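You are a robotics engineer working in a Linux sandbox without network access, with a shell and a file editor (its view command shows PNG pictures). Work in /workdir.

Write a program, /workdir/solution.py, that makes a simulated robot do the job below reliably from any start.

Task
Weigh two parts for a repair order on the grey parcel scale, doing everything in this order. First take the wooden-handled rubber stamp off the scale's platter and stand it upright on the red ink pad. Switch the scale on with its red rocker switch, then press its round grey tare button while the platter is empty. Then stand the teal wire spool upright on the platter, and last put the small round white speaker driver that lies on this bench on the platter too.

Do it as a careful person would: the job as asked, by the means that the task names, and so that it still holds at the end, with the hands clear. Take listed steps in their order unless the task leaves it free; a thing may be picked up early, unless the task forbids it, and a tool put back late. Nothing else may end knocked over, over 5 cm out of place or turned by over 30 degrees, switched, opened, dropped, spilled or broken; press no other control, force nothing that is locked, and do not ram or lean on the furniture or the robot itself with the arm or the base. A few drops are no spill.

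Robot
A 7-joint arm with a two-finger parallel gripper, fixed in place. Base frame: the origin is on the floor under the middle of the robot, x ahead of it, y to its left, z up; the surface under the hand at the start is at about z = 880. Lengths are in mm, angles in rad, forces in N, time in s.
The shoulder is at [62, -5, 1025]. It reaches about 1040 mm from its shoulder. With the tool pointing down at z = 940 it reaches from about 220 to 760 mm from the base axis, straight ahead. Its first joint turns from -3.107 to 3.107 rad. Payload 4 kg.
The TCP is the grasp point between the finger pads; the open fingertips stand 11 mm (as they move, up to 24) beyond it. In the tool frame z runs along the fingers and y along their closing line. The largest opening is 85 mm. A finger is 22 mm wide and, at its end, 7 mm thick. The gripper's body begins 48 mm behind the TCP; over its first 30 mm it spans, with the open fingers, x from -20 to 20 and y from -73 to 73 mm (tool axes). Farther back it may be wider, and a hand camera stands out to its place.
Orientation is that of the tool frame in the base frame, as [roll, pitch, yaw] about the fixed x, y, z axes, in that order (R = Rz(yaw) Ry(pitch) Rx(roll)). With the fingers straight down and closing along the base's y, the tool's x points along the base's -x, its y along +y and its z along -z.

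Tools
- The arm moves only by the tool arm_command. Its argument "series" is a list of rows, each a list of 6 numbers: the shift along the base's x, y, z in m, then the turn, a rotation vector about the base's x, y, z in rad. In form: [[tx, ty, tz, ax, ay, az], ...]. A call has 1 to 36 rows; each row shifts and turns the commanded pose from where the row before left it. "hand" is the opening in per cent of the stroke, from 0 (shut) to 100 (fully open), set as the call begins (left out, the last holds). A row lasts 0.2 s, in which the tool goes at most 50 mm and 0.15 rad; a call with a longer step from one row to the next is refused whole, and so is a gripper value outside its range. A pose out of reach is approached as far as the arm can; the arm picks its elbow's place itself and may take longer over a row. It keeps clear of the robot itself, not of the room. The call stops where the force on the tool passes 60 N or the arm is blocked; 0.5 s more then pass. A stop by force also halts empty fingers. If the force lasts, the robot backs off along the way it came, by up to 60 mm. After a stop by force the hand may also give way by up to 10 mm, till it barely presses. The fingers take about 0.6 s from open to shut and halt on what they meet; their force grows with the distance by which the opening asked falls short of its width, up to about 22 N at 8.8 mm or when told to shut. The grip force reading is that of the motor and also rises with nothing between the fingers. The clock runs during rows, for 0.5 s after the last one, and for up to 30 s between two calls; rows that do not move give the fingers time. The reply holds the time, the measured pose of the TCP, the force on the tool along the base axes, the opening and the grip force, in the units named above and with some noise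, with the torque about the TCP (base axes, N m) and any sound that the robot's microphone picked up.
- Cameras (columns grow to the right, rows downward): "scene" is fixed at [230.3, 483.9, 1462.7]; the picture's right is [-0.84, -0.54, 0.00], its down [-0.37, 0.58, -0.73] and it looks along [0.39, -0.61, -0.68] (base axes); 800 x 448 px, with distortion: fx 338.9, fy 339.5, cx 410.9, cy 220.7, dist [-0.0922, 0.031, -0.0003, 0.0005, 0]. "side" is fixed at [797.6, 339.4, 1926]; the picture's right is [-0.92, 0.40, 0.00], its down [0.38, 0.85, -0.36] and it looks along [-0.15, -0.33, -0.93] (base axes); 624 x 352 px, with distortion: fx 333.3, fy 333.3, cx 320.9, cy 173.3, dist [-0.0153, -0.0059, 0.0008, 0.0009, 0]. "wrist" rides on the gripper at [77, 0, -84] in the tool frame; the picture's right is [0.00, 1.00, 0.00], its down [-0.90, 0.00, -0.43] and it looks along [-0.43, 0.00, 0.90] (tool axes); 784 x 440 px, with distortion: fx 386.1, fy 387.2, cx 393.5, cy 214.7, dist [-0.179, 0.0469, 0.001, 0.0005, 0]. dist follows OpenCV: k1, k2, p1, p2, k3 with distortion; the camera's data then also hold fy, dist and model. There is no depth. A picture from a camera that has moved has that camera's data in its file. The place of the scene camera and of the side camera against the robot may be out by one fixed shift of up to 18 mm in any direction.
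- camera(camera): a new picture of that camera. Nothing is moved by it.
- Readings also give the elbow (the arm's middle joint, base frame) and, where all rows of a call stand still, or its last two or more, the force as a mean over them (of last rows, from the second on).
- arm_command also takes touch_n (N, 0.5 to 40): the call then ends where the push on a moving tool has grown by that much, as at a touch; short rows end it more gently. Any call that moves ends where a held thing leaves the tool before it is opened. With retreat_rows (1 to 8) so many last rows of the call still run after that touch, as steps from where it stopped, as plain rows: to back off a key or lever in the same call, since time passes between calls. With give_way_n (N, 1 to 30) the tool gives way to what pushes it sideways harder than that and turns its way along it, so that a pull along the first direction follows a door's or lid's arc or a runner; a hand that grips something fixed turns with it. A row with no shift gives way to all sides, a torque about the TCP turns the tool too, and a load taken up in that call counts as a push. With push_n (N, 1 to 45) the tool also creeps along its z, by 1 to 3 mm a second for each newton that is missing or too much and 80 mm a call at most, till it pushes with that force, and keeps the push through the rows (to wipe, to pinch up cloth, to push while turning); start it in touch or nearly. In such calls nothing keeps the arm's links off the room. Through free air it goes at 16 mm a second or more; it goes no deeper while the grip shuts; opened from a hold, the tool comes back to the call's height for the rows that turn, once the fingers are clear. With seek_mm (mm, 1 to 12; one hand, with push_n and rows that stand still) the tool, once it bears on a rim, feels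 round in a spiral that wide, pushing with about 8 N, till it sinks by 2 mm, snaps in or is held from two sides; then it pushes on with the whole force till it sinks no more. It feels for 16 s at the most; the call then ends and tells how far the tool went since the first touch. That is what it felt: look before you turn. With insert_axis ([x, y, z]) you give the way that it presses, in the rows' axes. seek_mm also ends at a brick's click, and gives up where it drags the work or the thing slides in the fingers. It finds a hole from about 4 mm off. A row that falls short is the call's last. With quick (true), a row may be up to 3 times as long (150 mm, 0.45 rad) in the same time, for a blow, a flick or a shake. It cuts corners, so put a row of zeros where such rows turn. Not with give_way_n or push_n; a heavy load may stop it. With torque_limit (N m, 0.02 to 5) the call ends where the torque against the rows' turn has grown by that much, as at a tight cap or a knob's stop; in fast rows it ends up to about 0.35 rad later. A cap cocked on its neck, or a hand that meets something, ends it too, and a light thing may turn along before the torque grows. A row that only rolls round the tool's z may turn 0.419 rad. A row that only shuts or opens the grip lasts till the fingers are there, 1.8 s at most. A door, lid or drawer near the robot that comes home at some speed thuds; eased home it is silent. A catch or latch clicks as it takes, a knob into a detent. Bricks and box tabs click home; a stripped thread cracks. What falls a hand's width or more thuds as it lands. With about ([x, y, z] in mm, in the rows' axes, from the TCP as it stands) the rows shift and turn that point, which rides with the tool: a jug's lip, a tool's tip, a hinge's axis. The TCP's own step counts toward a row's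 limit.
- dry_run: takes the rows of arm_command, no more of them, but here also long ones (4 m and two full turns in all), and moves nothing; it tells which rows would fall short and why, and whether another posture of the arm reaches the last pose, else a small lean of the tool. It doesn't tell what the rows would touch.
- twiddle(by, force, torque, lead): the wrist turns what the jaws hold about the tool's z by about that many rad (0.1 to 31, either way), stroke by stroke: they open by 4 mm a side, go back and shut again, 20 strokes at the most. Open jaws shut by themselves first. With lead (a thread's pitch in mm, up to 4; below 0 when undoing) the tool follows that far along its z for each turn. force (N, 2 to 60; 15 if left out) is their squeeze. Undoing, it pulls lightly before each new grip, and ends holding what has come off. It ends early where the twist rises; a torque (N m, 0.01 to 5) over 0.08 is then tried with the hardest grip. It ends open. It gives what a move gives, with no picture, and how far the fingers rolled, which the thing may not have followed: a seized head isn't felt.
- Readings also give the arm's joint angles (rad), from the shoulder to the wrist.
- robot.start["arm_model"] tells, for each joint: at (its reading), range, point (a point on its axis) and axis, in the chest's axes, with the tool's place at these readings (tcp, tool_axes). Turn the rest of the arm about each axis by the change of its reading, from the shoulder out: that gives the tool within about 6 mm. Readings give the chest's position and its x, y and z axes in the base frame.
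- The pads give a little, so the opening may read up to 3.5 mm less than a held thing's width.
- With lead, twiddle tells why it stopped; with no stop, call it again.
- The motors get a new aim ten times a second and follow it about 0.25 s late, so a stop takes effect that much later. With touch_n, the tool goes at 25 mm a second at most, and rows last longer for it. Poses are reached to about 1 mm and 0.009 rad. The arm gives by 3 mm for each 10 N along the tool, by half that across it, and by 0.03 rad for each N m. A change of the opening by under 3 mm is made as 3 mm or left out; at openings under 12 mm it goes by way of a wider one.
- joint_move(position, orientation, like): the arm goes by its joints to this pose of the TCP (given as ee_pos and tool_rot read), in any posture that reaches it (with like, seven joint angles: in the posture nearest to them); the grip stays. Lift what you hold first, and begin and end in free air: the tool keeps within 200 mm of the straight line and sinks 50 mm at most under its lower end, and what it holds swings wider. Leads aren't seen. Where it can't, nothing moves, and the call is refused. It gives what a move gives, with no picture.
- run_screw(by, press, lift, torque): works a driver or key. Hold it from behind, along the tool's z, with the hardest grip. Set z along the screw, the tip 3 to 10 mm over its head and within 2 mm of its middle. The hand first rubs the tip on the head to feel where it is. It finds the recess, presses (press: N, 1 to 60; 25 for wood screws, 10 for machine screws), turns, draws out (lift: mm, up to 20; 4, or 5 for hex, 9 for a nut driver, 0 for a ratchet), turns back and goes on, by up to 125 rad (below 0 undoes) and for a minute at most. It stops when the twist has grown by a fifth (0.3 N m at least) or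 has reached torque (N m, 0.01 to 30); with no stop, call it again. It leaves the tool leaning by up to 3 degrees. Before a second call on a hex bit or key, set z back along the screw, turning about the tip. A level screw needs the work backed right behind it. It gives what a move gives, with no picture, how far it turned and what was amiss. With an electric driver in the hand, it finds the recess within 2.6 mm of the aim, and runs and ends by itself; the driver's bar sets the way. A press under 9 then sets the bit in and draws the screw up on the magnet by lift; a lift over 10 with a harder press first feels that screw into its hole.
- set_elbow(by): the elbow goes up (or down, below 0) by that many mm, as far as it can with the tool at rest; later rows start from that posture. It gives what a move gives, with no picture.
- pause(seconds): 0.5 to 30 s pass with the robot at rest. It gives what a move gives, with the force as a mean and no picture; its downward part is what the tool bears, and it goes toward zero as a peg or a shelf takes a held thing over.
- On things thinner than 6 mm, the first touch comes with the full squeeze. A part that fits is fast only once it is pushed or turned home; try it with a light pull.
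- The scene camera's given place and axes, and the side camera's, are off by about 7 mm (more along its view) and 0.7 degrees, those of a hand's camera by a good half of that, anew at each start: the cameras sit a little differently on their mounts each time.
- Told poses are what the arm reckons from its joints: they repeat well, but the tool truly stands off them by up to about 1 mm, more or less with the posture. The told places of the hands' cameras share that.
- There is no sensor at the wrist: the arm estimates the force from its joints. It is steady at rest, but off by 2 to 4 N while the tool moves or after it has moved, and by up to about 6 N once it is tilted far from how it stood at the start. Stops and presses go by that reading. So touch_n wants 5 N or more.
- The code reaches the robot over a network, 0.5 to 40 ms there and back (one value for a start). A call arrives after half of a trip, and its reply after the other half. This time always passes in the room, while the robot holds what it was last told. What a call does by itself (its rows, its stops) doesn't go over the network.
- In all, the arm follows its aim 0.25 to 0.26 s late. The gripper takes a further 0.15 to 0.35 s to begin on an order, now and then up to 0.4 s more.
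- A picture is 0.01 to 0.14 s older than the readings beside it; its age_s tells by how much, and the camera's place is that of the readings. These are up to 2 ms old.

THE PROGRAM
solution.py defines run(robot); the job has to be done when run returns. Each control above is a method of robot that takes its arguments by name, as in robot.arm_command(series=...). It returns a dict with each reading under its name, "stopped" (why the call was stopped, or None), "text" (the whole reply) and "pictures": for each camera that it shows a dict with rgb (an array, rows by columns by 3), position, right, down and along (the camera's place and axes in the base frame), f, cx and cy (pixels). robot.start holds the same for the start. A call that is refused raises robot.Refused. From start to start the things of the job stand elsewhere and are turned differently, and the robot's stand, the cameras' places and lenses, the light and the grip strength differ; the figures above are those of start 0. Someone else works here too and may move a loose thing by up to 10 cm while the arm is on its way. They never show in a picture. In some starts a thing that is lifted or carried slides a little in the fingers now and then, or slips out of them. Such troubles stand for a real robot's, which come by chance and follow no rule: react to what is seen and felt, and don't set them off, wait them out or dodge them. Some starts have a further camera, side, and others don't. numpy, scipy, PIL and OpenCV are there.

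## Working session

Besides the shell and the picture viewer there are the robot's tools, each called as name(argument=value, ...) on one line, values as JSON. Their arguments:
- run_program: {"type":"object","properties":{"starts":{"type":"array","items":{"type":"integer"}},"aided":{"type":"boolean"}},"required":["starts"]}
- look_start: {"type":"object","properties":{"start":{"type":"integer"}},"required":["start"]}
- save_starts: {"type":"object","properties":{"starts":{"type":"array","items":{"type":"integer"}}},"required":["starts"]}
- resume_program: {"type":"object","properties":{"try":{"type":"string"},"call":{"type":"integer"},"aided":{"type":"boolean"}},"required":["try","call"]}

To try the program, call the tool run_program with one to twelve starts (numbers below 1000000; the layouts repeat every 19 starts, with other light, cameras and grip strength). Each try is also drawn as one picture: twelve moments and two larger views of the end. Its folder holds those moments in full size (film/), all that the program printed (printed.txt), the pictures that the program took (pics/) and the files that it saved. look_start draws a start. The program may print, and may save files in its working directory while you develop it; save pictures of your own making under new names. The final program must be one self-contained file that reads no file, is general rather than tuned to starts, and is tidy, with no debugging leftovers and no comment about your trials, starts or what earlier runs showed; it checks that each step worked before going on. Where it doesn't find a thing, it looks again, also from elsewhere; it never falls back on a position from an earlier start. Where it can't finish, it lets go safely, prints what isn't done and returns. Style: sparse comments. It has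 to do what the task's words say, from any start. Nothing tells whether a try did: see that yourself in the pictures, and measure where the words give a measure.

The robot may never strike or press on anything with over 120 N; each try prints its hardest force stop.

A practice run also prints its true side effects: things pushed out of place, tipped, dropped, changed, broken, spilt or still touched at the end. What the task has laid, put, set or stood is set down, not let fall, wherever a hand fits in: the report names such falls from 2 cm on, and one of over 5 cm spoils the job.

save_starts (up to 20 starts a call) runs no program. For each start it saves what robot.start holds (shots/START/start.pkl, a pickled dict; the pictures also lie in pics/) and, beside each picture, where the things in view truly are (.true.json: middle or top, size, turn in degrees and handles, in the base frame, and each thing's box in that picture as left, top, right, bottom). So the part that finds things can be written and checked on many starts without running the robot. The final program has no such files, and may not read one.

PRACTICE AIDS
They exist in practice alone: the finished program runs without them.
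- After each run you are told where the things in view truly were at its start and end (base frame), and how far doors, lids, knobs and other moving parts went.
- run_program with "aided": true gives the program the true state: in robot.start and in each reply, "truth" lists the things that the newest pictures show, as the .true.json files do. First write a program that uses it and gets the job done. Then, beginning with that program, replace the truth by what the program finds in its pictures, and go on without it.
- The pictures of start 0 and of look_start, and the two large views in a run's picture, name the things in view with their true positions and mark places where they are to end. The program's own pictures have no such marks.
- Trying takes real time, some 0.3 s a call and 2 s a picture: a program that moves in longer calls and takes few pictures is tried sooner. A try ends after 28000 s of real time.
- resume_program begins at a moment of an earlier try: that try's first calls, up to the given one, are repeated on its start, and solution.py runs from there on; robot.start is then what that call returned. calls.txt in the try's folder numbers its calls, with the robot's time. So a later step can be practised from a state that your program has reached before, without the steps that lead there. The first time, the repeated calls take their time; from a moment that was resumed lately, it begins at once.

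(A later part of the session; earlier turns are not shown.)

```bash
cd /workdir; cat src/d_match.py src/e_arm.py
```

```text
# ---------------------------------------------------------------- finding things

class Place(NamedTuple):
    """Where a shape's middle is, how it is turned, and how well the pictures agree."""

    shape: Shape
    middle: np.ndarray
    axes: np.ndarray
    score: float = 0.0

    def point(self, local):
        return self.middle + (np.asarray(local) - self.shape.middle) @ self.axes.T

    @property
    def points(self):
        return self.point(self.shape.points)

    @property
    def foot(self):
        return at_height(self.middle, self.points[:, 2].min())

    @property
    def yaw(self):
        return np.arctan2(self.axes[1, 0], self.axes[0, 0])

    @property
    def lean(self):
        return np.arccos(np.clip(self.axes[2, 2], -1, 1))

    @property
    def toward(self):
        """The bearing that its top leans to."""
        return np.arctan2(self.axes[1, 2], self.axes[0, 2])

    @property
    def upright(self):
        return self.lean < 0.15

    def local(self, points):
        return (points - self.middle) @ self.axes + self.shape.middle

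    def apart(self, other):
        """How far the one strays from the other."""
        gap = np.linalg.norm(self.points[:, None] - other.points, axis=2).min(1).max()
        return max(gap, 20 * np.linalg.norm(self.axes[:, 2] - other.axes[:, 2]))

    def turned(self, turn):
        return self._replace(axes=turn @ self.axes)

    def shifted(self, shift):
        return self._replace(middle=self.middle + shift)

    def set_on(self, foot):
        return self.shifted(foot - self.foot)


def ramp(value, zero, one):
    return np.clip((value - zero) / (one - zero), 0, 1)


def materials(rgb):
    """How much each pixel looks like each material, from 0 to 1."""
    _, red, blue = tones(rgb)
    light = np.maximum(np.maximum(rgb[..., 0], rgb[..., 1]), rgb[..., 2])
    redness = ramp(red + 0.7 * blue, 0.12, 0.32)
    return {"red": redness * ramp(light, 45, 80),
            "ochre": ramp(red - blue, 0.66, 0.88) * (1 - redness) * ramp(light, 20, 45),
            "teal": ramp(red, -0.2, -0.45) * ramp(blue, 0.2, 0.02) * ramp(light, 20, 35),
            "pale": ramp(abs(red - 0.04), 0.15, 0.08) * ramp(blue, -0.34, -0.24) * ramp(light, 65, 105),
            "dark": np.maximum(ramp(light, 45, 25), ramp(light, 140, 85) * ramp(abs(red - blue), 0.7, 0.45))}


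def edges(layers):
    """Edge strength, and edge direction as two channels of the doubled angle."""
    xx = yy = xy = 0
    for layer in layers:
        smooth = blur(layer, 0.9)
        x, y = cv2.Sobel(smooth, -1, 1, 0, scale=0.125), cv2.Sobel(smooth, -1, 0, 1, scale=0.125)
        xx, yy, xy = xx + x * x, yy + y * y, xy + x * y
    return xx + yy, [xx - yy, 2 * xy]


def cast(points, view, z):
    """Where the camera's rays through the points meet the level z."""
    rays = points - view.position
    return view.position[:2] + rays[:, :2] * ((z - view.position[2]) / np.minimum(rays[:, 2:], -1))


def template(place, view, grid, kinds):
    """Weights on the material and edge channels that the place would fill, and their sum."""
    shape, step = place.shape, grid[1, 0, 0] - grid[0, 0, 0]
    cells = (cast(place.points, view, grid[0, 0, 2]) - grid[0, 0, :2])[:, ::-1] / step
    parts = list(zip(shape.materials, np.split(np.round(4 * cells + 1.5).astype(np.int32), shape.splits)))
    if (view.position - place.middle) @ place.axes[:, 2] > 0:
        parts.reverse()
    free, layers = np.ones(grid.shape[:2], np.float32), []
    for _, outline in parts:
        cover = cv2.fillConvexPoly(np.zeros(4 * np.array(free.shape), np.uint8), cv2.convexHull(outline), 255)
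        layers.append(free * cv2.resize(cover, free.shape[::-1], interpolation=cv2.INTER_AREA) / 255)
        free = free - layers[-1]
    strength, channels = edges(layers + [free])
    channels = [c * (0.6 / strength.sum()) for c in channels]
    weight = strength * (0.6 / strength.sum())
    masks = [sum(layer for layer, part in zip(layers, parts) if part[0] == kind) for kind in kinds]
    shares = np.sqrt([float(mask.sum()) for mask in masks])
    for mask, share in zip(masks, (0.4 * shares / (shares.sum() + 1e-6)).tolist()):
        band = cv2.dilate(mask, np.ones((7, 7), np.uint8)) - mask
        inside, outside = mask * (0.67 * share / (mask.sum() + 1)), band * (0.33 * share / (band.sum() + 1))
        channels.append(inside - outside)
        weight = weight + inside + outside
    return np.array(channels + [weight], np.float32)


def features(view, grid, kinds):
    rgb, seen = view.sample(grid)
    seen = cv2.erode(seen.astype(np.float32), np.ones((5, 5), np.uint8))
    strength, channels = edges(np.sqrt(np.moveaxis(rgb, -1, 0)))
    scale = cv2.dilate(strength, np.ones((5, 5), np.uint8)) + 0.1
    found = materials(blur(rgb, 0.7))
    return np.array([c / scale for c in channels] + [2 * found[k] - 1 for k in kinds] + [np.ones_like(seen)]) * seen


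def best_views(views, centre, reach, count):
    """The views that show the surroundings of centre best, from steep enough."""
    grid = patch(centre, reach, reach / 4)
    worth = []
    for view in views:
        ray, share = view.position - centre, view.sample(grid)[1].mean()
        steep = ray[2] > 0.55 * np.linalg.norm(ray)
        worth.append(steep * (share > 0.2) * share * ray[2] / (ray @ ray))
    return [views[i] for i in np.argsort(worth)[::-1][:count] if worth[i] > 0]


def match(places, views, reach, step):
    """Slide each place by up to reach to where the views agree best; return the best of them."""
    kinds = sorted(set(places[0].shape.materials))
    centre = np.mean([place.middle for place in places], axis=0)
    points = np.vstack([place.points for place in places])
    centre[2] = (centre[2] + points[:, 2].max()) / 2
    cells = int(np.ceil(reach / step))
    shifts = np.arange(-cells, cells + 1)
    sums = np.zeros((len(places), 2, len(shifts), len(shifts)))
    for view in views:
        outline = cast(points, view, centre[2])
        low = outline.min(0) - (cells + 5) * step
        size = [fft.next_fast_len(int(n) + 2 * cells + 11, True) for n in np.ptp(outline, axis=0) / step]
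        grid = plane((0, size[0]), (0, size[1]), 0.0, 1.0) * step + at_height(low, centre[2])
        seen = fft.rfft2(features(view, grid, kinds))
        for total, place in zip(sums, places):
            product = seen * fft.rfft2(template(place, view, grid, kinds)).conj()
            total += fft.irfft2(np.array([product[:-1].sum(0), product[-1]]), size)[:, shifts][:, :, shifts]
    scores = sums[:, 0] / np.maximum(sums[:, 1], 0.7)
    best, *cell = np.unravel_index(scores.argmax(), scores.shape)
    shift = np.zeros(3)
    for axis, line in enumerate((scores[best, :, cell[1]], scores[best, cell[0]])):
        before, peak, after = np.pad(line, 1, "reflect")[cell[axis]:cell[axis] + 3]
        shift[axis] = step * (shifts[cell[axis]] + (after - before) / (4 * peak - 2 * before - 2 * after + 1e-9))
    return places[best].shifted(shift)._replace(score=scores.max())


def refine(place, views, reach=12.0):
    """Polish a place that is roughly right."""
    shape = place.shape
    step = max(1.0, shape.radius / 120)
    views = best_views(views, place.middle, shape.radius, 4)
    if not views:
        return place._replace(score=0.0)
    for cell, span, spin in ((2 * step, reach, 4), (step, 4 * step, 2), (step, 2 * step, 1)):
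        turns = np.arange(-2, 3) * spin * step / shape.radius if shape.period or not place.upright else [0]
        place = match([place.turned(rz(turn)) for turn in turns], views, span, cell)
    return place


def loosen(place, views):
    """Let a tipped thing lean, roll and ride up on whatever it has fallen against."""
    views, floor = best_views(views, place.middle, place.shape.radius, 3), place.foot[2]
    if len(views) < 2:
        return place
    for size in (0.2, 0.12, 0.06):
        steps = size * np.arange(-2, 3)
        for axis in (rz(place.toward)[:, 1], place.axes[:, 2], UP):
            places = [place.turned(rot(step * axis)) for step in steps]
            place = match([p.shifted(max(floor - p.foot[2], 0) * UP) for p in places], views, 9, 1.5)
        places = [place.shifted(25 * step * UP) for step in steps]
        place = match([p for p in places if p.foot[2] > floor - 1], views, 9, 1.5)
    return place._replace(score=place.score - 0.06)


def search(shape, views, feet, attitudes, reach):
    """Rough fits of the shape standing within reach of each of the feet, best first."""
    found = []
    for foot in feet:
        places = [Place(shape, foot, axes).set_on(foot) for axes in attitudes]
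        near = best_views(views, places[0].middle, reach + shape.radius / 2, 4)
        if near:
            found.append(match(places, near, reach + 5, max(3.0, shape.radius / 25)))
    return sorted(found, key=lambda place: -place.score)


def best_of(places, least):
    return max((place for place in places if place.score >= least), key=lambda place: place.score, default=None)


def around(point, reach):
    return point[:2, None] + [-reach, reach]


def tiles(area, size):
    """Middles of squares that cover an area."""
    counts = np.ceil(np.ptp(area, axis=1) / size - 0.01)
    return box_corners(*(np.mean(span) + size * (np.arange(n) - (n - 1) / 2) for span, n in zip(area, counts)))


# ---------------------------------------------------------------- the arm
# A pose is [x, y, z, heading, tilt]; see facing().

def tool_axes(poses):
    heading, tilt = poses[..., 3], poses[..., 4]
    ch, sh, ct, st = np.cos(heading), np.sin(heading), np.cos(tilt), np.sin(tilt)
    rows = [[ct * ch, sh, st * ch], [ct * sh, -ch, st * sh], [st, 0 * st, -ct]]
    return np.stack([np.stack(row, -1) for row in rows], -2)


def backed(poses, distance, rise=0.0):
    """The poses drawn back along the fingers and raised."""
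    poses = np.array(poses, float)
    poses[..., :3] += rise * UP - distance * tool_axes(poses)[..., 2]
    return poses


def hand_spheres(width):
    """Rows of x, y, z, radius, least clearance and easy clearance, in the tool frame."""
    half, tip = width / 2, tip_reach(width)
    side = [(8, half + 3.5, tip - 3, 4.5, 1, 10), (-8, half + 3.5, tip - 3, 4.5, 1, 10),
            (0, half + 6, tip - 18, 12, 1, 12), (0, half + 9, tip - 36, 16, 2, 16),
            (0, half + 8, tip - 56, 22, 4, 25), (0, 42 + width / 9, -63, 22, 4, 30),
            (0, 20, -75, 28, 5, 35), (62, 25, -160, 27, 8, 45)]
    middle = [(0, 0, z, 46, 8, 45) for z in (-110, -145, -180, -215, -250, -280)]
    middle += [(0, 0, -310, 54, 10, 50), (-48, 0, -103, 22, 5, 35), (-48, 0, -125, 22, 5, 35),
               (80, 0, -90, 27, 6, 40), (55, 0, -120, 18, 6, 40)]
    return np.vstack([side, np.array(side) * [1, -1, 1, 1, 1, 1], middle])


def solid(origin, yaw, x_span, y_span, z_span, rounding=0.0):
    """An upright box given in a frame at origin, as centre, half sizes, yaw and corner radius."""
    spans = np.array([x_span, y_span, z_span], float)
    return np.r_[origin + rz(yaw) @ spans.mean(1), np.ptp(spans, axis=1) / 2, yaw, rounding]


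def distance_to(points, solids):
    nearest = points[..., 2] - BENCH
    for *centre, hx, hy, hz, yaw, rounding in solids:
        gap = abs((points - centre) @ rz(yaw)) - [hx - rounding, hy - rounding, hz]
        level = np.hypot(np.maximum(gap[..., 0], 0), np.maximum(gap[..., 1], 0)) - rounding
        level += np.minimum(np.maximum(gap[..., 0], gap[..., 1]), 0)
        outside = np.hypot(np.maximum(level, 0), np.maximum(gap[..., 2], 0))
        nearest = np.minimum(nearest, outside + np.minimum(np.maximum(level, gap[..., 2]), 0))
    return nearest


class Arm:
    """Kinematics, clearances and moves, with the elbow kept upright."""

    BARRED = 1000.0

    def __init__(self, robot):
        self.robot, self.state = robot, robot.start
        model = robot.start["arm_model"]
        joints = np.array(model["point"])
        self.shoulder = np.array(robot.start["chest position"]) + at_height(joints[0], joints[1][2])
        chain = np.array([at_height(joints[0], joints[1][2]), joints[3], joints[5], model["tcp"]])
        self.upper, self.fore, self.hand = np.linalg.norm(np.diff(chain, axis=0), axis=1)

    @property
    def position(self):
        return np.array(self.state["ee_pos"])

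    @property
    def axes(self):
        return Rotation.from_euler("xyz", self.state["tool_rot"]).as_matrix()

    @property
    def width(self):
        return self.state["grip_width"]

    @property
    def pose(self):
        axes = self.axes
        return np.r_[self.position, np.arctan2(axes[0, 1], -axes[1, 1]), np.arctan2(axes[2, 0], -axes[2, 2])]

    def bearing(self, points):
        return np.arctan2(points[..., 1] - self.shoulder[1], points[..., 0] - self.shoulder[0])

    def to_polar(self, pose):
        bearing = self.bearing(pose)
        return np.array([bearing, np.hypot(*(pose[:2] - self.shoulder[:2])), pose[2], wrap(pose[3] - bearing), pose[4]])

    def from_polar(self, polar):
        bearing, radius, z, swing, tilt = np.moveaxis(np.asarray(polar, float), -1, 0)
        return np.stack([self.shoulder[0] + radius * np.cos(bearing), self.shoulder[1] + radius * np.sin(bearing),
                         z, bearing + swing, tilt], -1)

    def solve(self, poses):
        """Joint angles, wrist and elbow places, and the stretch from shoulder to wrist."""
        axes = tool_axes(poses)
        wrist = poses[..., :3] - self.hand * axes[..., 2]
        span = wrist - self.shoulder
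        stretch = np.linalg.norm(span, axis=-1)
        a, b = self.upper, self.fore
        q1 = self.bearing(wrist)
        q4 = np.arccos(np.clip((stretch ** 2 - a * a - b * b) / (2 * a * b), -1, 1))
        q2 = np.arccos(span[..., 2] / stretch) - np.arctan2(b * np.sin(q4), a + b * np.cos(q4))
        along = np.stack([np.sin(q2 + q4) * np.cos(q1), np.sin(q2 + q4) * np.sin(q1), np.cos(q2 + q4)], -1)
        across = np.stack([-np.sin(q1), np.cos(q1), 0 * q1], -1)
        m = np.stack([np.cross(across, along), across, along], -2) @ (axes * [-1, -1, 1])
        angles = np.stack([q1, q2, 0 * q1, q4, -np.arctan2(m[..., 1, 2], m[..., 0, 2]),
                           np.arccos(np.clip(m[..., 2, 2], -1, 1)), -np.arctan2(m[..., 2, 1], -m[..., 2, 0])], -1)
        return angles, wrist, wrist - b * along, stretch

    def strain(self, poses, width, solids, load=()):
        """0 for easy poses, growing near limits and obstacles, and over BARRED past them."""
        poses = np.asarray(poses, float)
        q, wrist, elbow, stretch = self.solve(poses)
        spheres = np.vstack([hand_spheres(width), *load])
        points = poses[..., None, :3] + spheres[:, :3] @ np.swapaxes(tool_axes(poses), -1, -2)
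        room = (distance_to(points, solids) - spheres[:, 3] - spheres[:, 4]) / (spheres[:, 5] - spheres[:, 4])
        forearm = wrist[..., None, :] + np.linspace(0.15, 1, 6)[:, None] * (elbow - wrist)[..., None, :]
        ease = np.stack([room.min(-1), (distance_to(forearm, solids).min(-1) - 70) / 50,
                         (self.upper + self.fore - 6 - stretch) / 35, (stretch - 290) / 60,
                         (np.hypot(*np.moveaxis(wrist - self.shoulder, -1, 0)[:2]) - 130) / 90,
                         (1.98 - q[..., 5]) / 0.2, (q[..., 5] - 0.2) / 0.3,
                         (2.0 - abs(q[..., 4])) / 0.7, (2.6 - abs(q[..., 6])) / 0.6], -1)
        return (np.maximum(1 - ease, 0) ** 2).sum(-1) + self.BARRED * (ease.min(-1) < 0)

    def curve(self, keys, step):
        """Poses along lines between polar key poses, step mm apart at most."""
        points = []
        for a, b in itertools.pairwise(np.array(keys)):
            change = b - a
            length = np.linalg.norm([change[0] * max(a[1], b[1]), change[1], change[2]])
            turn = np.hypot(change[0] + change[3], change[4])
            count = int(np.ceil(max(length, 330 * turn, 0.1) / step))
            points.extend(a + change * k / count for k in range(1, count + 1))
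        return self.from_polar(points)

    def route(self, start, goal, width, solids, load=()):
        """Cost and polar key poses of the easiest way: straight, or over a higher or nearer arc."""
        first, last = self.to_polar(start), self.to_polar(goal)
        options = [[first, last]]
        low, high = sorted((first[2], last[2]))
        for z, radius in itertools.product((low, high, high + 30, high + 70, high + 140), (1000, 680, 620, 560, 500, 420)):
            a, b = first.copy(), last.copy()
            for key in (a, b):
                key[1:3] = min(key[1], radius), max(key[2], z)
            middles = [], [np.r_[b[:3], a[3:]]], [np.r_[a[:3], b[3:]]]
            if abs(a[4] - b[4]) > 0.6:
                middles += tuple([np.r_[a[:3], swing, a[4]], np.r_[b[:3], swing, b[4]]] for swing in (a[3], b[3]))
            options += [[first, a, *middle, b, last] for middle in middles]
        # A start that is already too close to something may be left the way that gets no worse.
        excuse = np.r_[np.full(3, self.strain(start, width, solids, load) > self.BARRED) * self.BARRED, np.zeros(999)]
        routes = []
        for keys in options:
            poses = self.curve(keys, 15.0)
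            strain = self.strain(poses, width, solids, load)
            strain = np.where(strain > self.BARRED, strain - excuse[:len(strain)], strain)
            overhang = np.maximum(min(start[0], goal[0]) - poses[:, 0], 0).sum() if len(load) else 0
            routes.append((strain.max() + 0.03 * strain.sum() + 0.004 * len(poses) + 0.001 * overhang, keys))
        return min(routes, key=lambda route: route[0])

    def lowered(self, poses, solids, load):
        """The same way as low as is easy, so that a load that slips has not far to fall."""
        down, index = np.array([0, 0, -5.0, 0, 0]), np.arange(len(poses))
        strain = self.strain(poses[:, None] + np.arange(40)[:, None] * down, self.width, solids, load)
        free = np.cumprod(strain[:, 1:] < strain[:, :1] + 0.02, axis=1).sum(1)
        free[[0, -1]] = 0
        return poses + (free + 2.5 * abs(index - index[:, None])).min(1)[:, None] * down

    def command(self, rows, **options):
        self.state = self.robot.arm_command(series=np.asarray(rows, float).tolist(), **options)
        return not self.state["stopped"]

    def follow(self, poses, **options):
        """Pass through the poses; False if the arm was stopped or fell short."""
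        for first in range(0, len(poses), 36):
            part = np.asarray(poses[first:first + 36])
            places = np.vstack([self.position, part[:, :3]])
            turns = Rotation.from_matrix(np.concatenate([self.axes[None], tool_axes(part)]))
            rows = np.hstack([np.diff(places, axis=0) / 1000, (turns[1:] * turns[:-1].inv()).as_rotvec()])
            if not self.command(rows, **options) or np.linalg.norm(self.position - part[-1, :3]) > 8:
                return False
        return True

    def line(self, goal, step=20.0, **options):
        start = self.pose
        change = goal - start
        change[3] = wrap(change[3])
        count = int(np.ceil(max(np.linalg.norm(change[:3]), 330 * np.hypot(*change[3:]), 0.1) / step))
        return self.follow(start + np.linspace(0, 1, count + 1)[1:, None] * change, **options)

    def reposture(self, pose):
        orientation = Rotation.from_matrix(facing(*pose[3:])).as_euler("xyz")
        self.state = self.robot.joint_move(position=pose[:3].tolist(), orientation=orientation.tolist(),
                                           like=self.solve(pose)[0].tolist())

    def right_elbow(self):
        sag = self.solve(self.pose)[2][2] - self.state["elbow"][2]
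        if sag > 20:
            with contextlib.suppress(self.robot.Refused):
                self.state = self.robot.set_elbow(by=float(sag))

    def travel(self, goal, solids, load=()):
        self.right_elbow()
        cost, keys = self.route(self.pose, goal, self.width, solids, load)
        if cost > self.BARRED:
            raise NoWay("the arm has no clear way")
        return self.follow(self.lowered(self.curve(keys, 18.0), solids, load) if len(load) else self.curve(keys, 38.0))

    def grip(self, width):
        self.command(np.zeros((3, 6)), hand=float(np.clip(width / 0.85, 0, 100)))

    def worst_strain(self, poses, steps, width, solids, load=()):
        """The greatest strain as the poses are drawn back and raised by each of the steps."""
        return np.max([self.strain(backed(poses, *step), width, solids, load) for step in steps], axis=0)

    def poses_at(self, point, swings, tilts):
        swing, tilt = box_corners(swings, tilts).T
        return np.column_stack([np.tile(point, (len(tilt), 1)), self.bearing(point) + swing, tilt])

    def swing(self, poses):
        return wrap(poses[..., 3] - self.bearing(poses))
```

```bash
cd /workdir; cat src/f_scene.py src/g_plan.py
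```

```text
# ---------------------------------------------------------------- what stands where

FAINT, FOUND, CLEAR, CERTAIN = 0.28, 0.33, 0.42, 0.5  # scores of a match


class Scene(dict):
    """The place of each shape on the bench, as last seen."""

    def note(self, place):
        if place:
            self[place.shape] = place
        return place is not None

    def support(self, point):
        """Height of what a thing at this point would rest on."""
        x, y, _ = self[SCALE].local(point)
        if -205 < x < 135 and abs(y) < 140:
            return PLATTER if x > -135 else PLATTER - 10
        if PAD in self:
            x, y, _ = self[PAD].local(point)
            if abs(x) < 55 and -36 < y < 108:
                return INK if y < 36 else INK - 8
        return BENCH

    def solids(self, but=None):
        solids = []
        for shape, place in self.items():
            if shape in BULK:
                solids += [solid(place.point((0, 0, 0)), place.yaw, *spans) for spans in BULK[shape]]
            elif shape is not but:
                points = place.points - place.middle
                radius = np.hypot(points[:, 0], points[:, 1]).max()
                span = (-radius, radius)
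                solids.append(solid(place.middle, 0, span, span, (points[:, 2].min(), points[:, 2].max()), radius))
        return solids

    def find_fixture(self, shape, views, area=((450, 1050), (-700, 700))):
        """Fixtures stand on the bench, turned toward the robot."""
        feet = [at_height(xy, BENCH) for xy in tiles(area, 200)]
        found = search(shape, views, feet, [rz(yaw) for yaw in np.linspace(-0.5, 0.5, 11)], 100)
        if shape is not SCALE:
            found = [place for place in found if self.support(place.middle) == BENCH]
        return best_of([refine(place, views) for place in found[:3]], FOUND)

    def find(self, shape, views, area=WORK_AREA, least=FOUND):
        """Look for a loose thing, standing or, failing that, tipped over."""
        def level(point):
            return BENCH if shape is PAD else self.support(point)

        feet = [at_height(xy, z) for xy in tiles(area, 140)
                for z in {level(point) for point in patch(at_height(xy, 0), 70, 35).reshape(-1, 3)}]
        yaws = np.arange(24) * np.pi / 12
        standing = [rz(yaw) for yaw in yaws if yaw == 0 or yaw < shape.period - 0.1]
        tipped = [rz(yaw) @ axes for axes in shape.tipped for yaw in yaws if yaw == 0 or axes[2, 2] > -0.9]
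        found = []
        for attitudes in (standing, tipped):
            if attitudes and not best_of(found, CERTAIN):
                rough = [place for place in search(shape, views, feet, attitudes, 70)
                         if abs(level(place.middle) - place.foot[2]) < 15]
                found += [refine(place.set_on(at_height(place.middle, level(place.middle))), views)
                          for place in rough[:4]]
        if not best_of(found, CERTAIN):
            tipped = sorted((place for place in found if not place.upright), key=lambda place: -place.score)
            found += [loosen(place, views) for place in tipped[:2]]
        return self.right_way_up(best_of(found, least), views)

    def track(self, shape, views, least=FOUND):
        """Find a thing near its last place, which wins a close call."""
        last = self[shape]
        stayed = refine(last, views) if last.score else last
        found = self.find(shape, views, around(last.middle, 140), max(least, stayed.score + 0.05))
        return self.note(found or self.right_way_up(best_of([stayed], least - 0.06), views))

    def right_way_up(self, place, views):
        """The spool's top is the end with the hole; with neither end in sight it lies as it did."""
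        if not place or place.shape is not SPOOL:
            return place
        ends = (place, place._replace(axes=place.axes @ ry(np.pi)))
        votes = [0.1 * end.axes[:, 2] @ self.get(SPOOL, place).axes[:, 2] for end in ends]
        for view, (index, end) in itertools.product(views, enumerate(ends)):
            face = end.point(patch(55 * UP, 18, 1.0))
            ray = view.position - face[18, 18]
            rgb, seen = view.sample(face)
            if seen.all() and np.linalg.norm(ray) < min(350, ray @ end.axes[:, 2] / 0.35):
                light = blur(rgb.mean(-1), 1.5)
                hole = np.percentile(light[9:-9, 9:-9], 25) < 0.7 * np.median(light)
                votes[index] += 2 * hole - (np.median(light) > 12)
        return ends[np.argmax(votes)]

    def is_home(self, shape):
        """Whether the thing stands upright, wholly on the ink or the platter."""
        base, room = (PAD, (49, 31)) if shape is STAMP else (SCALE, (130, 135))
        return self[shape].upright and (abs(self[base].local(self[shape].points)[:, :2]) < room).all()

    def display_lit(self, view):
        rgb, seen = view.sample(self[SCALE].point(plane((-12, 12), (-40, 40), 0, 1.0) + DISPLAY))
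        _, red, blue = tones(rgb)
        return (seen & (red < -0.3) & (blue < -0.2) & (rgb[..., 1] > 70)).sum() > 40


# ---------------------------------------------------------------- planning a pick and place

class Grip(NamedTuple):
    height: float  # of the gripped ring over the thing's foot
    width: float
    opening: float
    depth: float  # how far the TCP goes past the ring
    skews: tuple = (0,)  # angles between the hand's heading and the axis of a tipped thing
    cost: float = 0.0


DETOUR = 30.0  # the cost of needing one more grasp
SWINGS = np.arange(-2, 2.01, 0.125)
GRIPS = {STAMP: Grip(61, 31, 62, 0), SPOOL: Grip(53, 59, 85, 8), DRIVER: Grip(33, 72, 85, 5)}
TIPPED_GRIPS = {STAMP: [Grip(61, 31, 50, 0, (0, 0.25, 0.55, 0.9))],
                SPOOL: [Grip(53, 59, 80, 5, (0, 0.2)), Grip(27.5, 55, 80, 0, (np.pi / 2,)),
                        Grip(2, 59, 80, 5, cost=DETOUR)],
                DRIVER: [Grip(33, 72, 85, 5, (0, 0.2, 0.4))]}
UPENDED_GRIPS = {SPOOL: [Grip(2, 59, 85, 8, (0, 0.5, 1.0, 1.5))], DRIVER: [Grip(7, 35, 60, -4, (0, 0.5, 1.0, 1.5))]}


class Plan(NamedTuple):
    """One pick and place: the thing before and after, and the hand's pose at each."""

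    grip: Grip
    source: Place
    take: np.ndarray
    target: Place
    put: np.ndarray

    @property
    def tipped(self):
        """A thing that was picked up tipped may swing between the pads, and gets more room."""
        return self.grip != GRIPS[self.source.shape]

    @property
    def load(self):
        middle = (self.source.middle - self.take[:3]) @ tool_axes(self.take)
        return [np.r_[middle, self.source.shape.radius - 5, 0, 55 if self.tipped else 25]]

    @property
    def lifted(self):
        return backed(self.take, 0, 65 if self.tipped else 35)

    @property
    def arrival(self):
        """Short of the spot, so that the camera sees it past the load."""
        return self.put + [*rz(self.put[3]) @ ((0, 0, 65) if self.tipped else (-55, 0, 40)), 0, 0]


class Planner:
    def __init__(self, arm, scene):
        self.arm, self.scene = arm, scene

    def awkwardness(self, poses):
        return 0.05 * self.arm.swing(poses) ** 2 + 0.6 * (poses[:, 4] - 0.25) ** 2

    def takes(self, place, grip, poses, failed):
        """The best of the poses to take the thing with, and their costs; those like failed ones cost more."""
        poses = backed(poses, -grip.depth)
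        tips = tip_reach(grip.width) * np.cos(poses[:, 4]) + 12 * abs(np.sin(poses[:, 4]))
        poses[:, 2] = np.maximum(poses[:, 2], place.foot[2] + tips + 3)
        cost = grip.cost + self.awkwardness(poses) + self.arm.worst_strain(
            poses, [(0, 0), (55, 0), (110, 0), (0, 35)], grip.opening, self.scene.solids(place.shape))
        for pose in failed:
            cost += 5 * np.exp(-12 * (wrap(poses[:, 3:] - pose[3:]) ** 2).sum(1))
        best = [i for i in np.argsort(cost)[:100] if cost[i] < self.arm.BARRED]
        return poses[best], cost[best]

    def spots(self, place, righted):
        """Where the thing may be set down: foot, yaw (None for any) and cost."""
        scene, shape = self.scene, place.shape
        liked = (-20, 55) if shape is DRIVER else (-20, -50)
        spots = [(scene[SCALE].point((*xy, 50)), None, np.linalg.norm(xy - liked) / 100)
                 for xy in box_corners((-65, -20, 50), (-50, 55))]
        if shape is STAMP:
            spots = [(foot, None, cost + DETOUR) for foot, _, cost in spots[:2]]
            spots.append((scene[PAD].point((0, 0, 14)), scene[PAD].yaw, 0))
        if righted and place.foot[2] < BENCH + 2:
            spots.append((place.foot, None, DETOUR))
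        return spots

    def rightings(self, place, heading):
        """Turns about the fingers' closing line that help, as angle, the thing so turned, and cost."""
        if place.upright:
            return [(0, place, 0)]
        ahead, across, up = place.axes[:, 2] @ rz(heading)
        full = np.arctan2(ahead, up)
        if place.lean > 2.2:
            angles = [(np.pi / 2, DETOUR), (-np.pi / 2, DETOUR)]
        else:
            angles = [(0, 3 * DETOUR)]
            if abs(across) < 0.35:
                angles += [(full, 20 * abs(across)), (full - 0.15 * np.sign(full), 2 + 20 * abs(across))]
        return [(angle, place.turned(rz(heading) @ ry(-angle) @ rz(-heading)), cost) for angle, cost in angles]

    def moves(self, place, heading):
        """Ways to move the thing: change of the hand's tilt, change of its heading, where it ends, and cost."""
        for tilt, righted, penalty in self.rightings(place, heading):
            for foot, yaw, cost in self.spots(place, tilt != 0):
                if tilt == 0 and not place.upright:
                    # Laid down with its top toward the robot, it is easily stood up with the next grasp.
                    ideal = self.arm.bearing(foot) + np.pi - place.toward
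                    turns = [(ideal, off) for off in np.arange(-3, 3.1, 0.5) if yaw is None]
                elif yaw is None:
                    turns = [(ideal, 0) for ideal in np.arange(16) * np.pi / 8]
                else:
                    turns = itertools.product((yaw - righted.yaw, yaw - righted.yaw + np.pi), (0, -0.2, 0.2))
                for ideal, off in turns:
                    target = righted.turned(rz(ideal + off)).set_on(foot)
                    yield tilt, ideal + off, target, penalty + cost + 3 * abs(off)

    def options(self, source, grip, takes, take_cost):
        solids = self.scene.solids(source.shape)
        for tilt, turn, target, cost in self.moves(source, takes[0, 3]) if len(takes) else ():
            puts = takes + [0, 0, 0, turn, tilt]
            puts[:, :3] = target.middle + (takes[:, :3] - source.middle) @ source.axes @ target.axes.T
            usable = np.flatnonzero(self.arm.strain(puts, grip.opening, ()) < self.arm.BARRED)
            if len(usable) and distance_to(target.points + 20 * UP, solids).min() > 12:
                cost = cost + (take_cost + self.awkwardness(puts))[usable] + self.arm.worst_strain(
                    puts[usable], [(0, 0), (55, 0), (110, 0), (0, 35)], grip.opening, solids)
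                best = usable[cost.argmin()]
                yield cost.min(), Plan(grip, source, takes[best], target, puts[best])

    def choose(self, shape, options, start=None):
        arm, solids = self.arm, self.scene.solids(shape)
        for cost, plan in sorted(options, key=lambda option: option[0])[:60]:
            if cost < arm.BARRED and arm.route(plan.lifted if start is None else start, plan.arrival,
                                               plan.grip.width, solids, plan.load)[0] < arm.BARRED:
                return plan
        raise NoWay(f"the arm has no way to move the {shape.name}")

    def grasps(self, place):
        """Groups of poses round the thing, each with its grip."""
        arm, shape = self.arm, place.shape
        if place.upright:
            grip = GRIPS[shape]
            yield grip, arm.poses_at(place.point((0, 0, grip.height)), SWINGS, np.arange(0, 1.11, 0.05))
            return
        for grip in (UPENDED_GRIPS if place.lean > 2.2 else TIPPED_GRIPS)[shape]:
            point = place.point((0, 0, grip.height))
            for skew, half in itertools.product({*grip.skews, *np.negative(grip.skews)}, (0, np.pi)):
                swing = wrap(place.toward + half + skew - arm.bearing(point))
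                yield grip, arm.poses_at(point, [swing], np.arange(-0.7, 1.3, 0.05))

    def plan(self, shape, failed):
        place = self.scene[shape]
        return self.choose(shape, [option for grip, poses in self.grasps(place)
                                   for option in self.options(place, grip, *self.takes(place, grip, poses, failed))])

    def replan(self, plan):
        """The best ending for a thing that is already in the hand."""
        return self.choose(plan.source.shape, self.options(plan.source, plan.grip, plan.take[None], 0), self.arm.pose)
```

```bash
cd /workdir; cat src/h_job.py src/x_log.py src/x_drop.py; cat show.sh ed.py
```

```text
# ---------------------------------------------------------------- the job

# Poses as bearing, radius, height, swing and tilt.
REST = (0.3, 440, 1260, 0, 0.7)
SURVEY = [(bearing, 540, 1310, 0, 0.95) for bearing in (0.8, 0.55, 0.3, 0.05, -0.2, -0.45)] + [
    (bearing, 480, 1220, swing, 0.5)
    for bearing, swing in zip((-0.45, -0.2, 0.05, 0.3, 0.55, 0.8), (0.7, -0.6, 0.7, -0.7, 0.6, -0.7))]


class Job:
    def __init__(self, robot):
        self.robot, self.arm, self.scene, self.optics = robot, Arm(robot), Scene(), Optics()
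        self.planner = Planner(self.arm, self.scene)
        self.carrying = None

    @property
    def held(self):
        return self.carrying and self.carrying.source.shape

    @property
    def load(self):
        return self.carrying.load if self.carrying else ()

    def check_hold(self):
        self.arm.grip(0)
        if self.arm.width < 10:
            self.carrying = None
            raise Slipped("a part slipped from the fingers")

    def go(self, goal):
        for _ in range(3):
            if self.arm.travel(goal, self.scene.solids(self.held), self.load):
                return
            if self.carrying:
                self.check_hold()
        raise Trouble("the arm was stopped on its way")

    # ------------------------------------------------------------ looking

    def view(self):
        arm, plan = self.arm, self.carrying
        picture = self.robot.camera(camera="wrist")["pictures"]["wrist"]
        view = View(picture, self.optics, arm.position, arm.axes, arm.width)
        if plan:
            view.hide((plan.source.points - plan.take[:3]) @ tool_axes(plan.take) @ arm.axes.T + arm.position, 12)
        return view

    def view_of(self, point, swing, distance):
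        """Look at a point from as near to this side and distance as the arm easily can."""
        arm = self.arm
        poses = backed(arm.poses_at(point, SWINGS, np.arange(0, 1.01, 0.1)), distance)
        cost = (arm.swing(poses) - swing) ** 2 + (poses[:, 4] - 0.3) ** 2
        cost += 2 * arm.strain(poses, arm.width, self.scene.solids(self.held), self.load)
        with contextlib.suppress(NoWay):
            self.go(poses[cost.argmin()])
        return self.view()

    def view_all(self):
        spots = sorted(tiles(((350, 850), (-450, 650)), 280), key=self.arm.bearing)
        return [self.view_of(at_height(xy, BENCH), 0, 330) for xy in spots]

    def survey(self):
        arm, scene = self.arm, self.scene
        arm.reposture(arm.from_polar(REST))
        views = []
        for polar in SURVEY:
            self.go(arm.from_polar(polar))
            views.append(self.view())
        balance_colours(views, self.optics)
        calibrate_mount(views, self.optics)
        centre_on_fingers(views, self.optics)
        if not scene.note(scene.find_fixture(SCALE, views)):
            self.seek_scale()
        for shape in (SEALER, PRINTER, CARTON):
            scene.note(scene.find_fixture(shape, views))
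        for shape in [shape for shape in LOOSE if not scene.note(scene.find(shape, views))]:
            self.seek(shape)

    def seek_scale(self):
        if not self.scene.note(self.scene.find_fixture(SCALE, self.view_all())):
            raise Trouble("the scale is not to be found")

    def seek(self, shape, point=None):
        """Find a thing anew: round a point from two sides and, short of a clear match, all over the bench."""
        scene, views, near = self.scene, [], None
        scene.pop(shape, None)
        if point is not None:
            point = at_height(point, scene.support(point) + 30)
            views = [self.view_of(point, swing, 200) for swing in (-0.8, 0.8)]
            self.notice(views, shape)
            near = scene.find(shape, views, around(point, 210), FAINT)
        if near and near.score > CLEAR:
            scene.note(near)
        elif not scene.note(scene.find(shape, views + self.view_all(), least=CLEAR if near else FOUND) or near):
            raise Trouble(f"the {shape.name} is not to be found")

    def tell_spool_ends(self):
        place = self.scene[SPOOL]
        swing = wrap(place.toward + np.pi / 2 - self.arm.bearing(place.middle), np.pi)
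        views = [self.view_of(place.middle + offset * place.axes[:, 2], swing, 140) for offset in (160, -160)]
        self.scene.note(self.scene.right_way_up(place, views))

    def notice(self, views, but):
        """Keep track of the other loose things that the views show."""
        for shape in LOOSE:
            if shape in self.scene and shape not in (but, self.held):
                self.scene.track(shape, views, CERTAIN)

    def look_again(self, shape, view):
        """Find a thing near its last known place, or seek it; tell whether the view sufficed."""
        self.notice([view], shape)
        if self.scene.track(shape, [view]):
            return True
        self.seek(shape, self.scene[shape].middle)
        return False

    # ------------------------------------------------------------ picking and placing

    def plan(self, shape, failed):
        """Plan the next pick and place, after a second look if the first finds no way."""
        if shape is SPOOL and abs(self.scene[SPOOL].axes[2, 2]) < 0.5:
            self.tell_spool_ends()
        try:
            return self.planner.plan(shape, failed)
        except NoWay:
            self.seek(shape, self.scene[shape].middle)
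            return self.planner.plan(shape, failed)

    def aim(self, plan):
        """Look at the thing on the way in; give the corrected plan, or None if it lies elsewhere."""
        scene, shape = self.scene, plan.source.shape
        planned = scene[shape]
        if abs(self.arm.width - plan.grip.opening) > 4:
            self.arm.grip(plan.grip.opening)
        self.go(backed(plan.take, 110))
        in_sight = self.look_again(shape, self.view())
        if in_sight and scene[shape].apart(planned) < 7:
            self.arm.line(backed(plan.take, 55))
            in_sight = self.look_again(shape, self.view())
        if scene[shape].apart(planned) >= 7:
            return None
        if not in_sight:
            self.go(backed(plan.take, 110))
        shift = scene[shape].middle - planned.middle
        return plan._replace(source=plan.source.shifted(shift), take=plan.take + [*shift, 0, 0])

    def pick(self, plan):
        """Close the fingers round the thing; False if something is in their way."""
        arm = self.arm
        arm.line(backed(plan.take, 48))
        arm.line(plan.take, 5, touch_n=8)
        if np.linalg.norm(arm.position - plan.take[:3]) > 4:
            arm.line(backed(arm.pose, 70))
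            return False
        self.carrying = plan
        self.check_hold()
        return True

    def set_down(self, pose):
        """Lower the held thing toward a pose till it bears, open, and draw back."""
        arm = self.arm
        for _ in range(2):
            arm.line(backed(pose, 0, -10), 3, touch_n=6)
            if arm.position[2] < pose[2] + 4:
                break
        self.check_hold()
        arm.grip(self.carrying.grip.opening)
        self.carrying = None
        arm.line(backed(arm.pose, 110))

    def put_back(self):
        self.go(self.carrying.lifted)
        self.set_down(self.carrying.take)

    def carry(self, plan):
        """Take the held thing to its spot, which is looked at and followed if it has moved."""
        arm, shape = self.arm, plan.source.shape
        if not arm.line(plan.lifted, 10):
            self.check_hold()
        for _ in range(4):
            self.go(plan.arrival)
            if shape is STAMP and not plan.tipped:
                self.look_again(PAD, self.view())
            else:
                self.notice([self.view()], shape)
            last, plan = plan, self.planner.replan(plan)
            self.carrying = plan
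            if plan.target.apart(last.target) < 10:
                break
        self.go(backed(plan.put, 0, 60 if plan.tipped else 35))
        self.set_down(plan.put)
        self.scene[shape] = plan.target._replace(score=0.0)

    def try_once(self, shape, failed):
        """One pick and place; tell whether the thing was set down. Grasps that fail are added to failed."""
        arm, plan = self.arm, self.plan(shape, failed)
        try:
            aimed = self.aim(plan)
            if aimed is None:
                return False
            if self.pick(aimed):
                self.carry(aimed)
                return True
        except NoWay:
            if self.carrying:
                self.put_back()
        except Slipped:
            lost_at = arm.position
            arm.grip(plan.grip.opening)
            arm.line(backed(arm.pose, 60))
            self.seek(shape, lost_at)
            if np.linalg.norm(lost_at - plan.take[:3]) > 30:
                return False
        failed.append(plan.take)
        return False

    def bring(self, shape):
        """Put a thing where the task wants it, taking it up again if it slips or ends wrongly."""
        failed = []
        for _ in range(16):
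            if self.try_once(shape, failed):
                self.look_again(shape, self.view_of(self.scene[shape].middle, self.arm.swing(self.arm.pose), 130))
                if self.scene.is_home(shape):
                    return
        raise Trouble(f"the {shape.name} could not be put in its place")

    # ------------------------------------------------------------ the scale's controls

    def hover_over(self, control):
        """Bring the shut fingertips over a control; give the pose in which they would touch it."""
        arm, scene = self.arm, self.scene
        if arm.width > 3:
            arm.grip(0)
        for _ in range(3):
            point = scene[SCALE].point(control)
            poses = backed(arm.poses_at(point, SWINGS, np.arange(0, 0.41, 0.1)), tip_reach(0))
            cost = 0.3 * wrap(poses[:, 3] - scene[SCALE].yaw) ** 2 + 2 * poses[:, 4] ** 2
            cost += arm.worst_strain(poses, [(15,), (60,), (100,)], 0, scene.solids())
            if cost.min() > arm.BARRED:
                break
            pose = poses[cost.argmin()]
            self.go(backed(pose, 90))
            if not scene.note(scene.find_fixture(SCALE, [self.view()], around(scene[SCALE].middle, 100))):
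                self.seek_scale()
                continue
            shift = scene[SCALE].point(control) - point
            if np.linalg.norm(shift) < 8:
                return pose + [*shift, 0, 0]
        raise Trouble("the scale's controls cannot be reached")

    def press(self, control, force):
        """Tell whether the control clicked."""
        arm, pose = self.arm, self.hover_over(control)
        arm.line(backed(pose, 12))
        arm.line(backed(pose, -10), 2, touch_n=force)
        clicked = "click" in str(arm.state.get("heard"))
        arm.line(backed(pose, 90))
        return clicked

    def is_on(self):
        point = self.scene[SCALE].point(DISPLAY)
        return any(self.scene.display_lit(self.view_of(point, swing, 150)) for swing in (0, 0.6))

    def switch_on(self):
        for force in (8, 12, 16):
            self.press(ROCKER, force)
            if self.is_on():
                return
        raise Trouble("the display stays dark")

    def tare(self):
        if not any(self.press(TARE, force) for force in (8, 12, 16)):
            raise Trouble("the tare button does not click")

    # ------------------------------------------------------------ ending

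    def check_all(self):
        """Look at every part once more and put right what has been disturbed."""
        scene = self.scene
        for _ in range(3):
            for shape in (DRIVER, SPOOL, STAMP):
                self.look_again(shape, self.view_of(scene[shape].middle, 0, 170))
            astray = [shape for shape in (STAMP, SPOOL, DRIVER) if not scene.is_home(shape)]
            if not astray:
                break
            for shape in astray:
                self.bring(shape)
        if not self.is_on():
            raise Trouble("the scale has gone dark")

    def withdraw(self):
        """Put back whatever is still held and move clear."""
        if self.carrying:
            with contextlib.suppress(Trouble, self.robot.Refused):
                self.put_back()
        with contextlib.suppress(Trouble, self.robot.Refused):
            if self.carrying:
                self.set_down(np.r_[at_height(self.arm.position, BENCH + 30), self.arm.pose[3:]])
            self.go(self.arm.from_polar(REST))


def run(robot):
    job = Job(robot)
    steps = {"survey the bench": job.survey,
             "stand the stamp on the ink pad": lambda: job.bring(STAMP),
             "switch the scale on": job.switch_on,
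             "tare the scale": job.tare,
             "stand the spool on the platter": lambda: job.bring(SPOOL),
             "put the driver on the platter": lambda: job.bring(DRIVER),
             "check the result": job.check_all}
    try:
        for name, step in list(steps.items()):
            step()
            del steps[name]
    except (Trouble, robot.Refused) as trouble:
        print(f"Stopped because {trouble}. Not done: {'; '.join(steps)}.")
    job.withdraw()


import pickle, time, traceback
_run = run
_out = open('out.txt', 'w'); _log = []; _job = [None]
def P(*a): print(*a, file=_out, flush=True)
def fmt(x):
    if isinstance(x, Place): return '%s@%s lean %.2f to %.2f yaw %.2f s %.2f' % (x.shape.name, x.middle.round(1).tolist(), x.lean, x.toward, x.yaw, x.score)
    if isinstance(x, Plan): return 'PLAN %s take %s -> %s put %s' % (fmt(x.source), x.take.round(2).tolist(), fmt(x.target), x.put.round(2).tolist())
    if isinstance(x, Shape): return x.name
    if isinstance(x, np.ndarray): return str(x.round(2).tolist())
    if isinstance(x, list): return '[%d]' % len(x)
    return str(x)
def trace(cls, name, before=False):
    f = getattr(cls, name)
    def g(self, *a):
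        if before: P('>', name, *map(fmt, a))
        t = time.process_time(); r = f(self, *a)
        if not before: P('<', name, *[fmt(x) for x in a if not isinstance(x, (Plan, np.ndarray, tuple))], '=', fmt(r), '(%.1fs)' % (time.process_time() - t))
        return r
    setattr(cls, name, g)
for c, n in ((Scene, 'find_fixture'), (Scene, 'is_home'), (Planner, 'plan'), (Planner, 'replan'), (Job, 'press'), (Job, 'is_on')): trace(c, n)
for n in ('bring', 'view_all', 'seek_scale', 'check_all', 'withdraw', 'set_down'): trace(Job, n, True)
_track, _seek = Scene.track, Job.seek
def track(self, shape, views, least=FOUND):
    old = self[shape]; r = _track(self, shape, views, least)
    if least == FOUND or (r and self[shape].apart(old) > 6): P('< track' if least == FOUND else '< NOTICE', fmt(self[shape]) if r else shape.name + ' NONE')
    return r
def seek(self, shape, point=None):
    _seek(self, shape, point); P('< seek', fmt(self.scene[shape]))
Scene.track, Job.seek = track, seek
class Proxy:
    def __init__(s, r): s.r = r; s.start = r.start; s.Refused = r.Refused; s.last = r.start
    def __getattr__(s, n):
        def call(**k):
            r = getattr(s.r, n)(**k)
            if n == 'camera':
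                _log.append(dict(r, tag='', state={k: v for k, v in s.last.items() if k not in ('truth', 'pictures')})); P('  PIC', len(_log) - 1)
            else:
                s.last = r; rows = k.pop('series', [])
                P('  ', r['time_s'], n[:3], len(rows), k if n == 'arm_command' else '', r['ee_pos'], 'q', np.round(r['joint angles'], 1).tolist(), 'w', r['grip_width'], (r['stopped'] or '')[:60], r.get('heard', ''))
            return r
        return call
_init = Job.__init__
def init(self, r): _init(self, r); _job[0] = self
Job.__init__ = init
def run(robot):
    try: _run(Proxy(robot))
    except Exception as e: P(traceback.format_exc()); print('EXC', repr(e))
    finally:
        pickle.dump(_log, open('log.pkl', 'wb')); np.save('cal.npy', _job[0].optics.offset)


_rng = np.random.default_rng()
_dropped = set(); _seen = {}
_travel = Arm.travel
def travel(self, goal, solids, load=()):
    job = _job[0]
    if not job.carrying or job.held in _dropped or job.held.name not in DROP:
        return _travel(self, goal, solids, load)
    _dropped.add(job.held)
    cost, keys = self.route(self.pose, goal, self.width, solids, load)
    poses = self.lowered(self.curve(keys, 18.0), solids, load)
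    k = _rng.integers(max(1, len(poses) // 8), len(poses))
    if not self.follow(poses[:k]): return False
    here = self.pose
    for _ in range(200):
        p = here + [0, 0, _rng.uniform(0, 15), _rng.uniform(-0.8, 0.8), _rng.choice([-1, 1]) * _rng.uniform(0.9, 1.4)]
        if all(self.strain(here + f * (p - here), self.width, solids, load) < 20 for f in (0.3, 0.6, 1)): break
    else: p = here
    self.line(p); self.grip(85); self.grip(85); self.line(p + [0, 0, 20, 0, 0]); self.line(here + [0, 0, 70, 0, 0])
    P('DROPPED', job.held.name, fmt(p))
    return False
Arm.travel = travel
_view = Job.view
def view(self):
    v = _view(self)
    for t in _log[-1].get('truth') or []:
        if t['name'] in ('rubber stamp', 'teal wire spool', 'small 4 ohm driver') and _seen.get(t['name']) != (t['centre'], t['tilt']):
            _seen[t['name']] = (t['centre'], t['tilt']); P('  TRUE', len(_log) - 1, t['name'], t['centre'], 'tilt', t['tilt'])
    return v
Job.view = view
DROP = ('stamp', 'spool', 'driver')
#!/bin/bash
grep -v "^    *[0-9]\|PIC\|replan\|set_down\|find_fixture\|press\|is_on" runs/$1/out.txt | awk '/> bring/{f=1} f' | sed -E 's/lean 0.00 to [-0-9.]* //g; s/ s [0-9.]* take/ take/; s/ s [0-9.]* put/ put/; s/PLAN [a-z]*@.* take/take/; s/([0-9]{2,})\.[0-9]+/\1/g; s/, / /g' | uniq | cut -c1-${2:-230}
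def sub(p,*pairs):
    s=open(p).read()
    for a,b in pairs:
        assert a in s,(p,a)
        s=s.replace(a,b)
    open(p,'w').write(s)
def between(p,a,b,new):
    s=open(p).read(); i=s.index(a); j=s.index(b,i); open(p,'w').write(s[:i]+new+s[j:])
```

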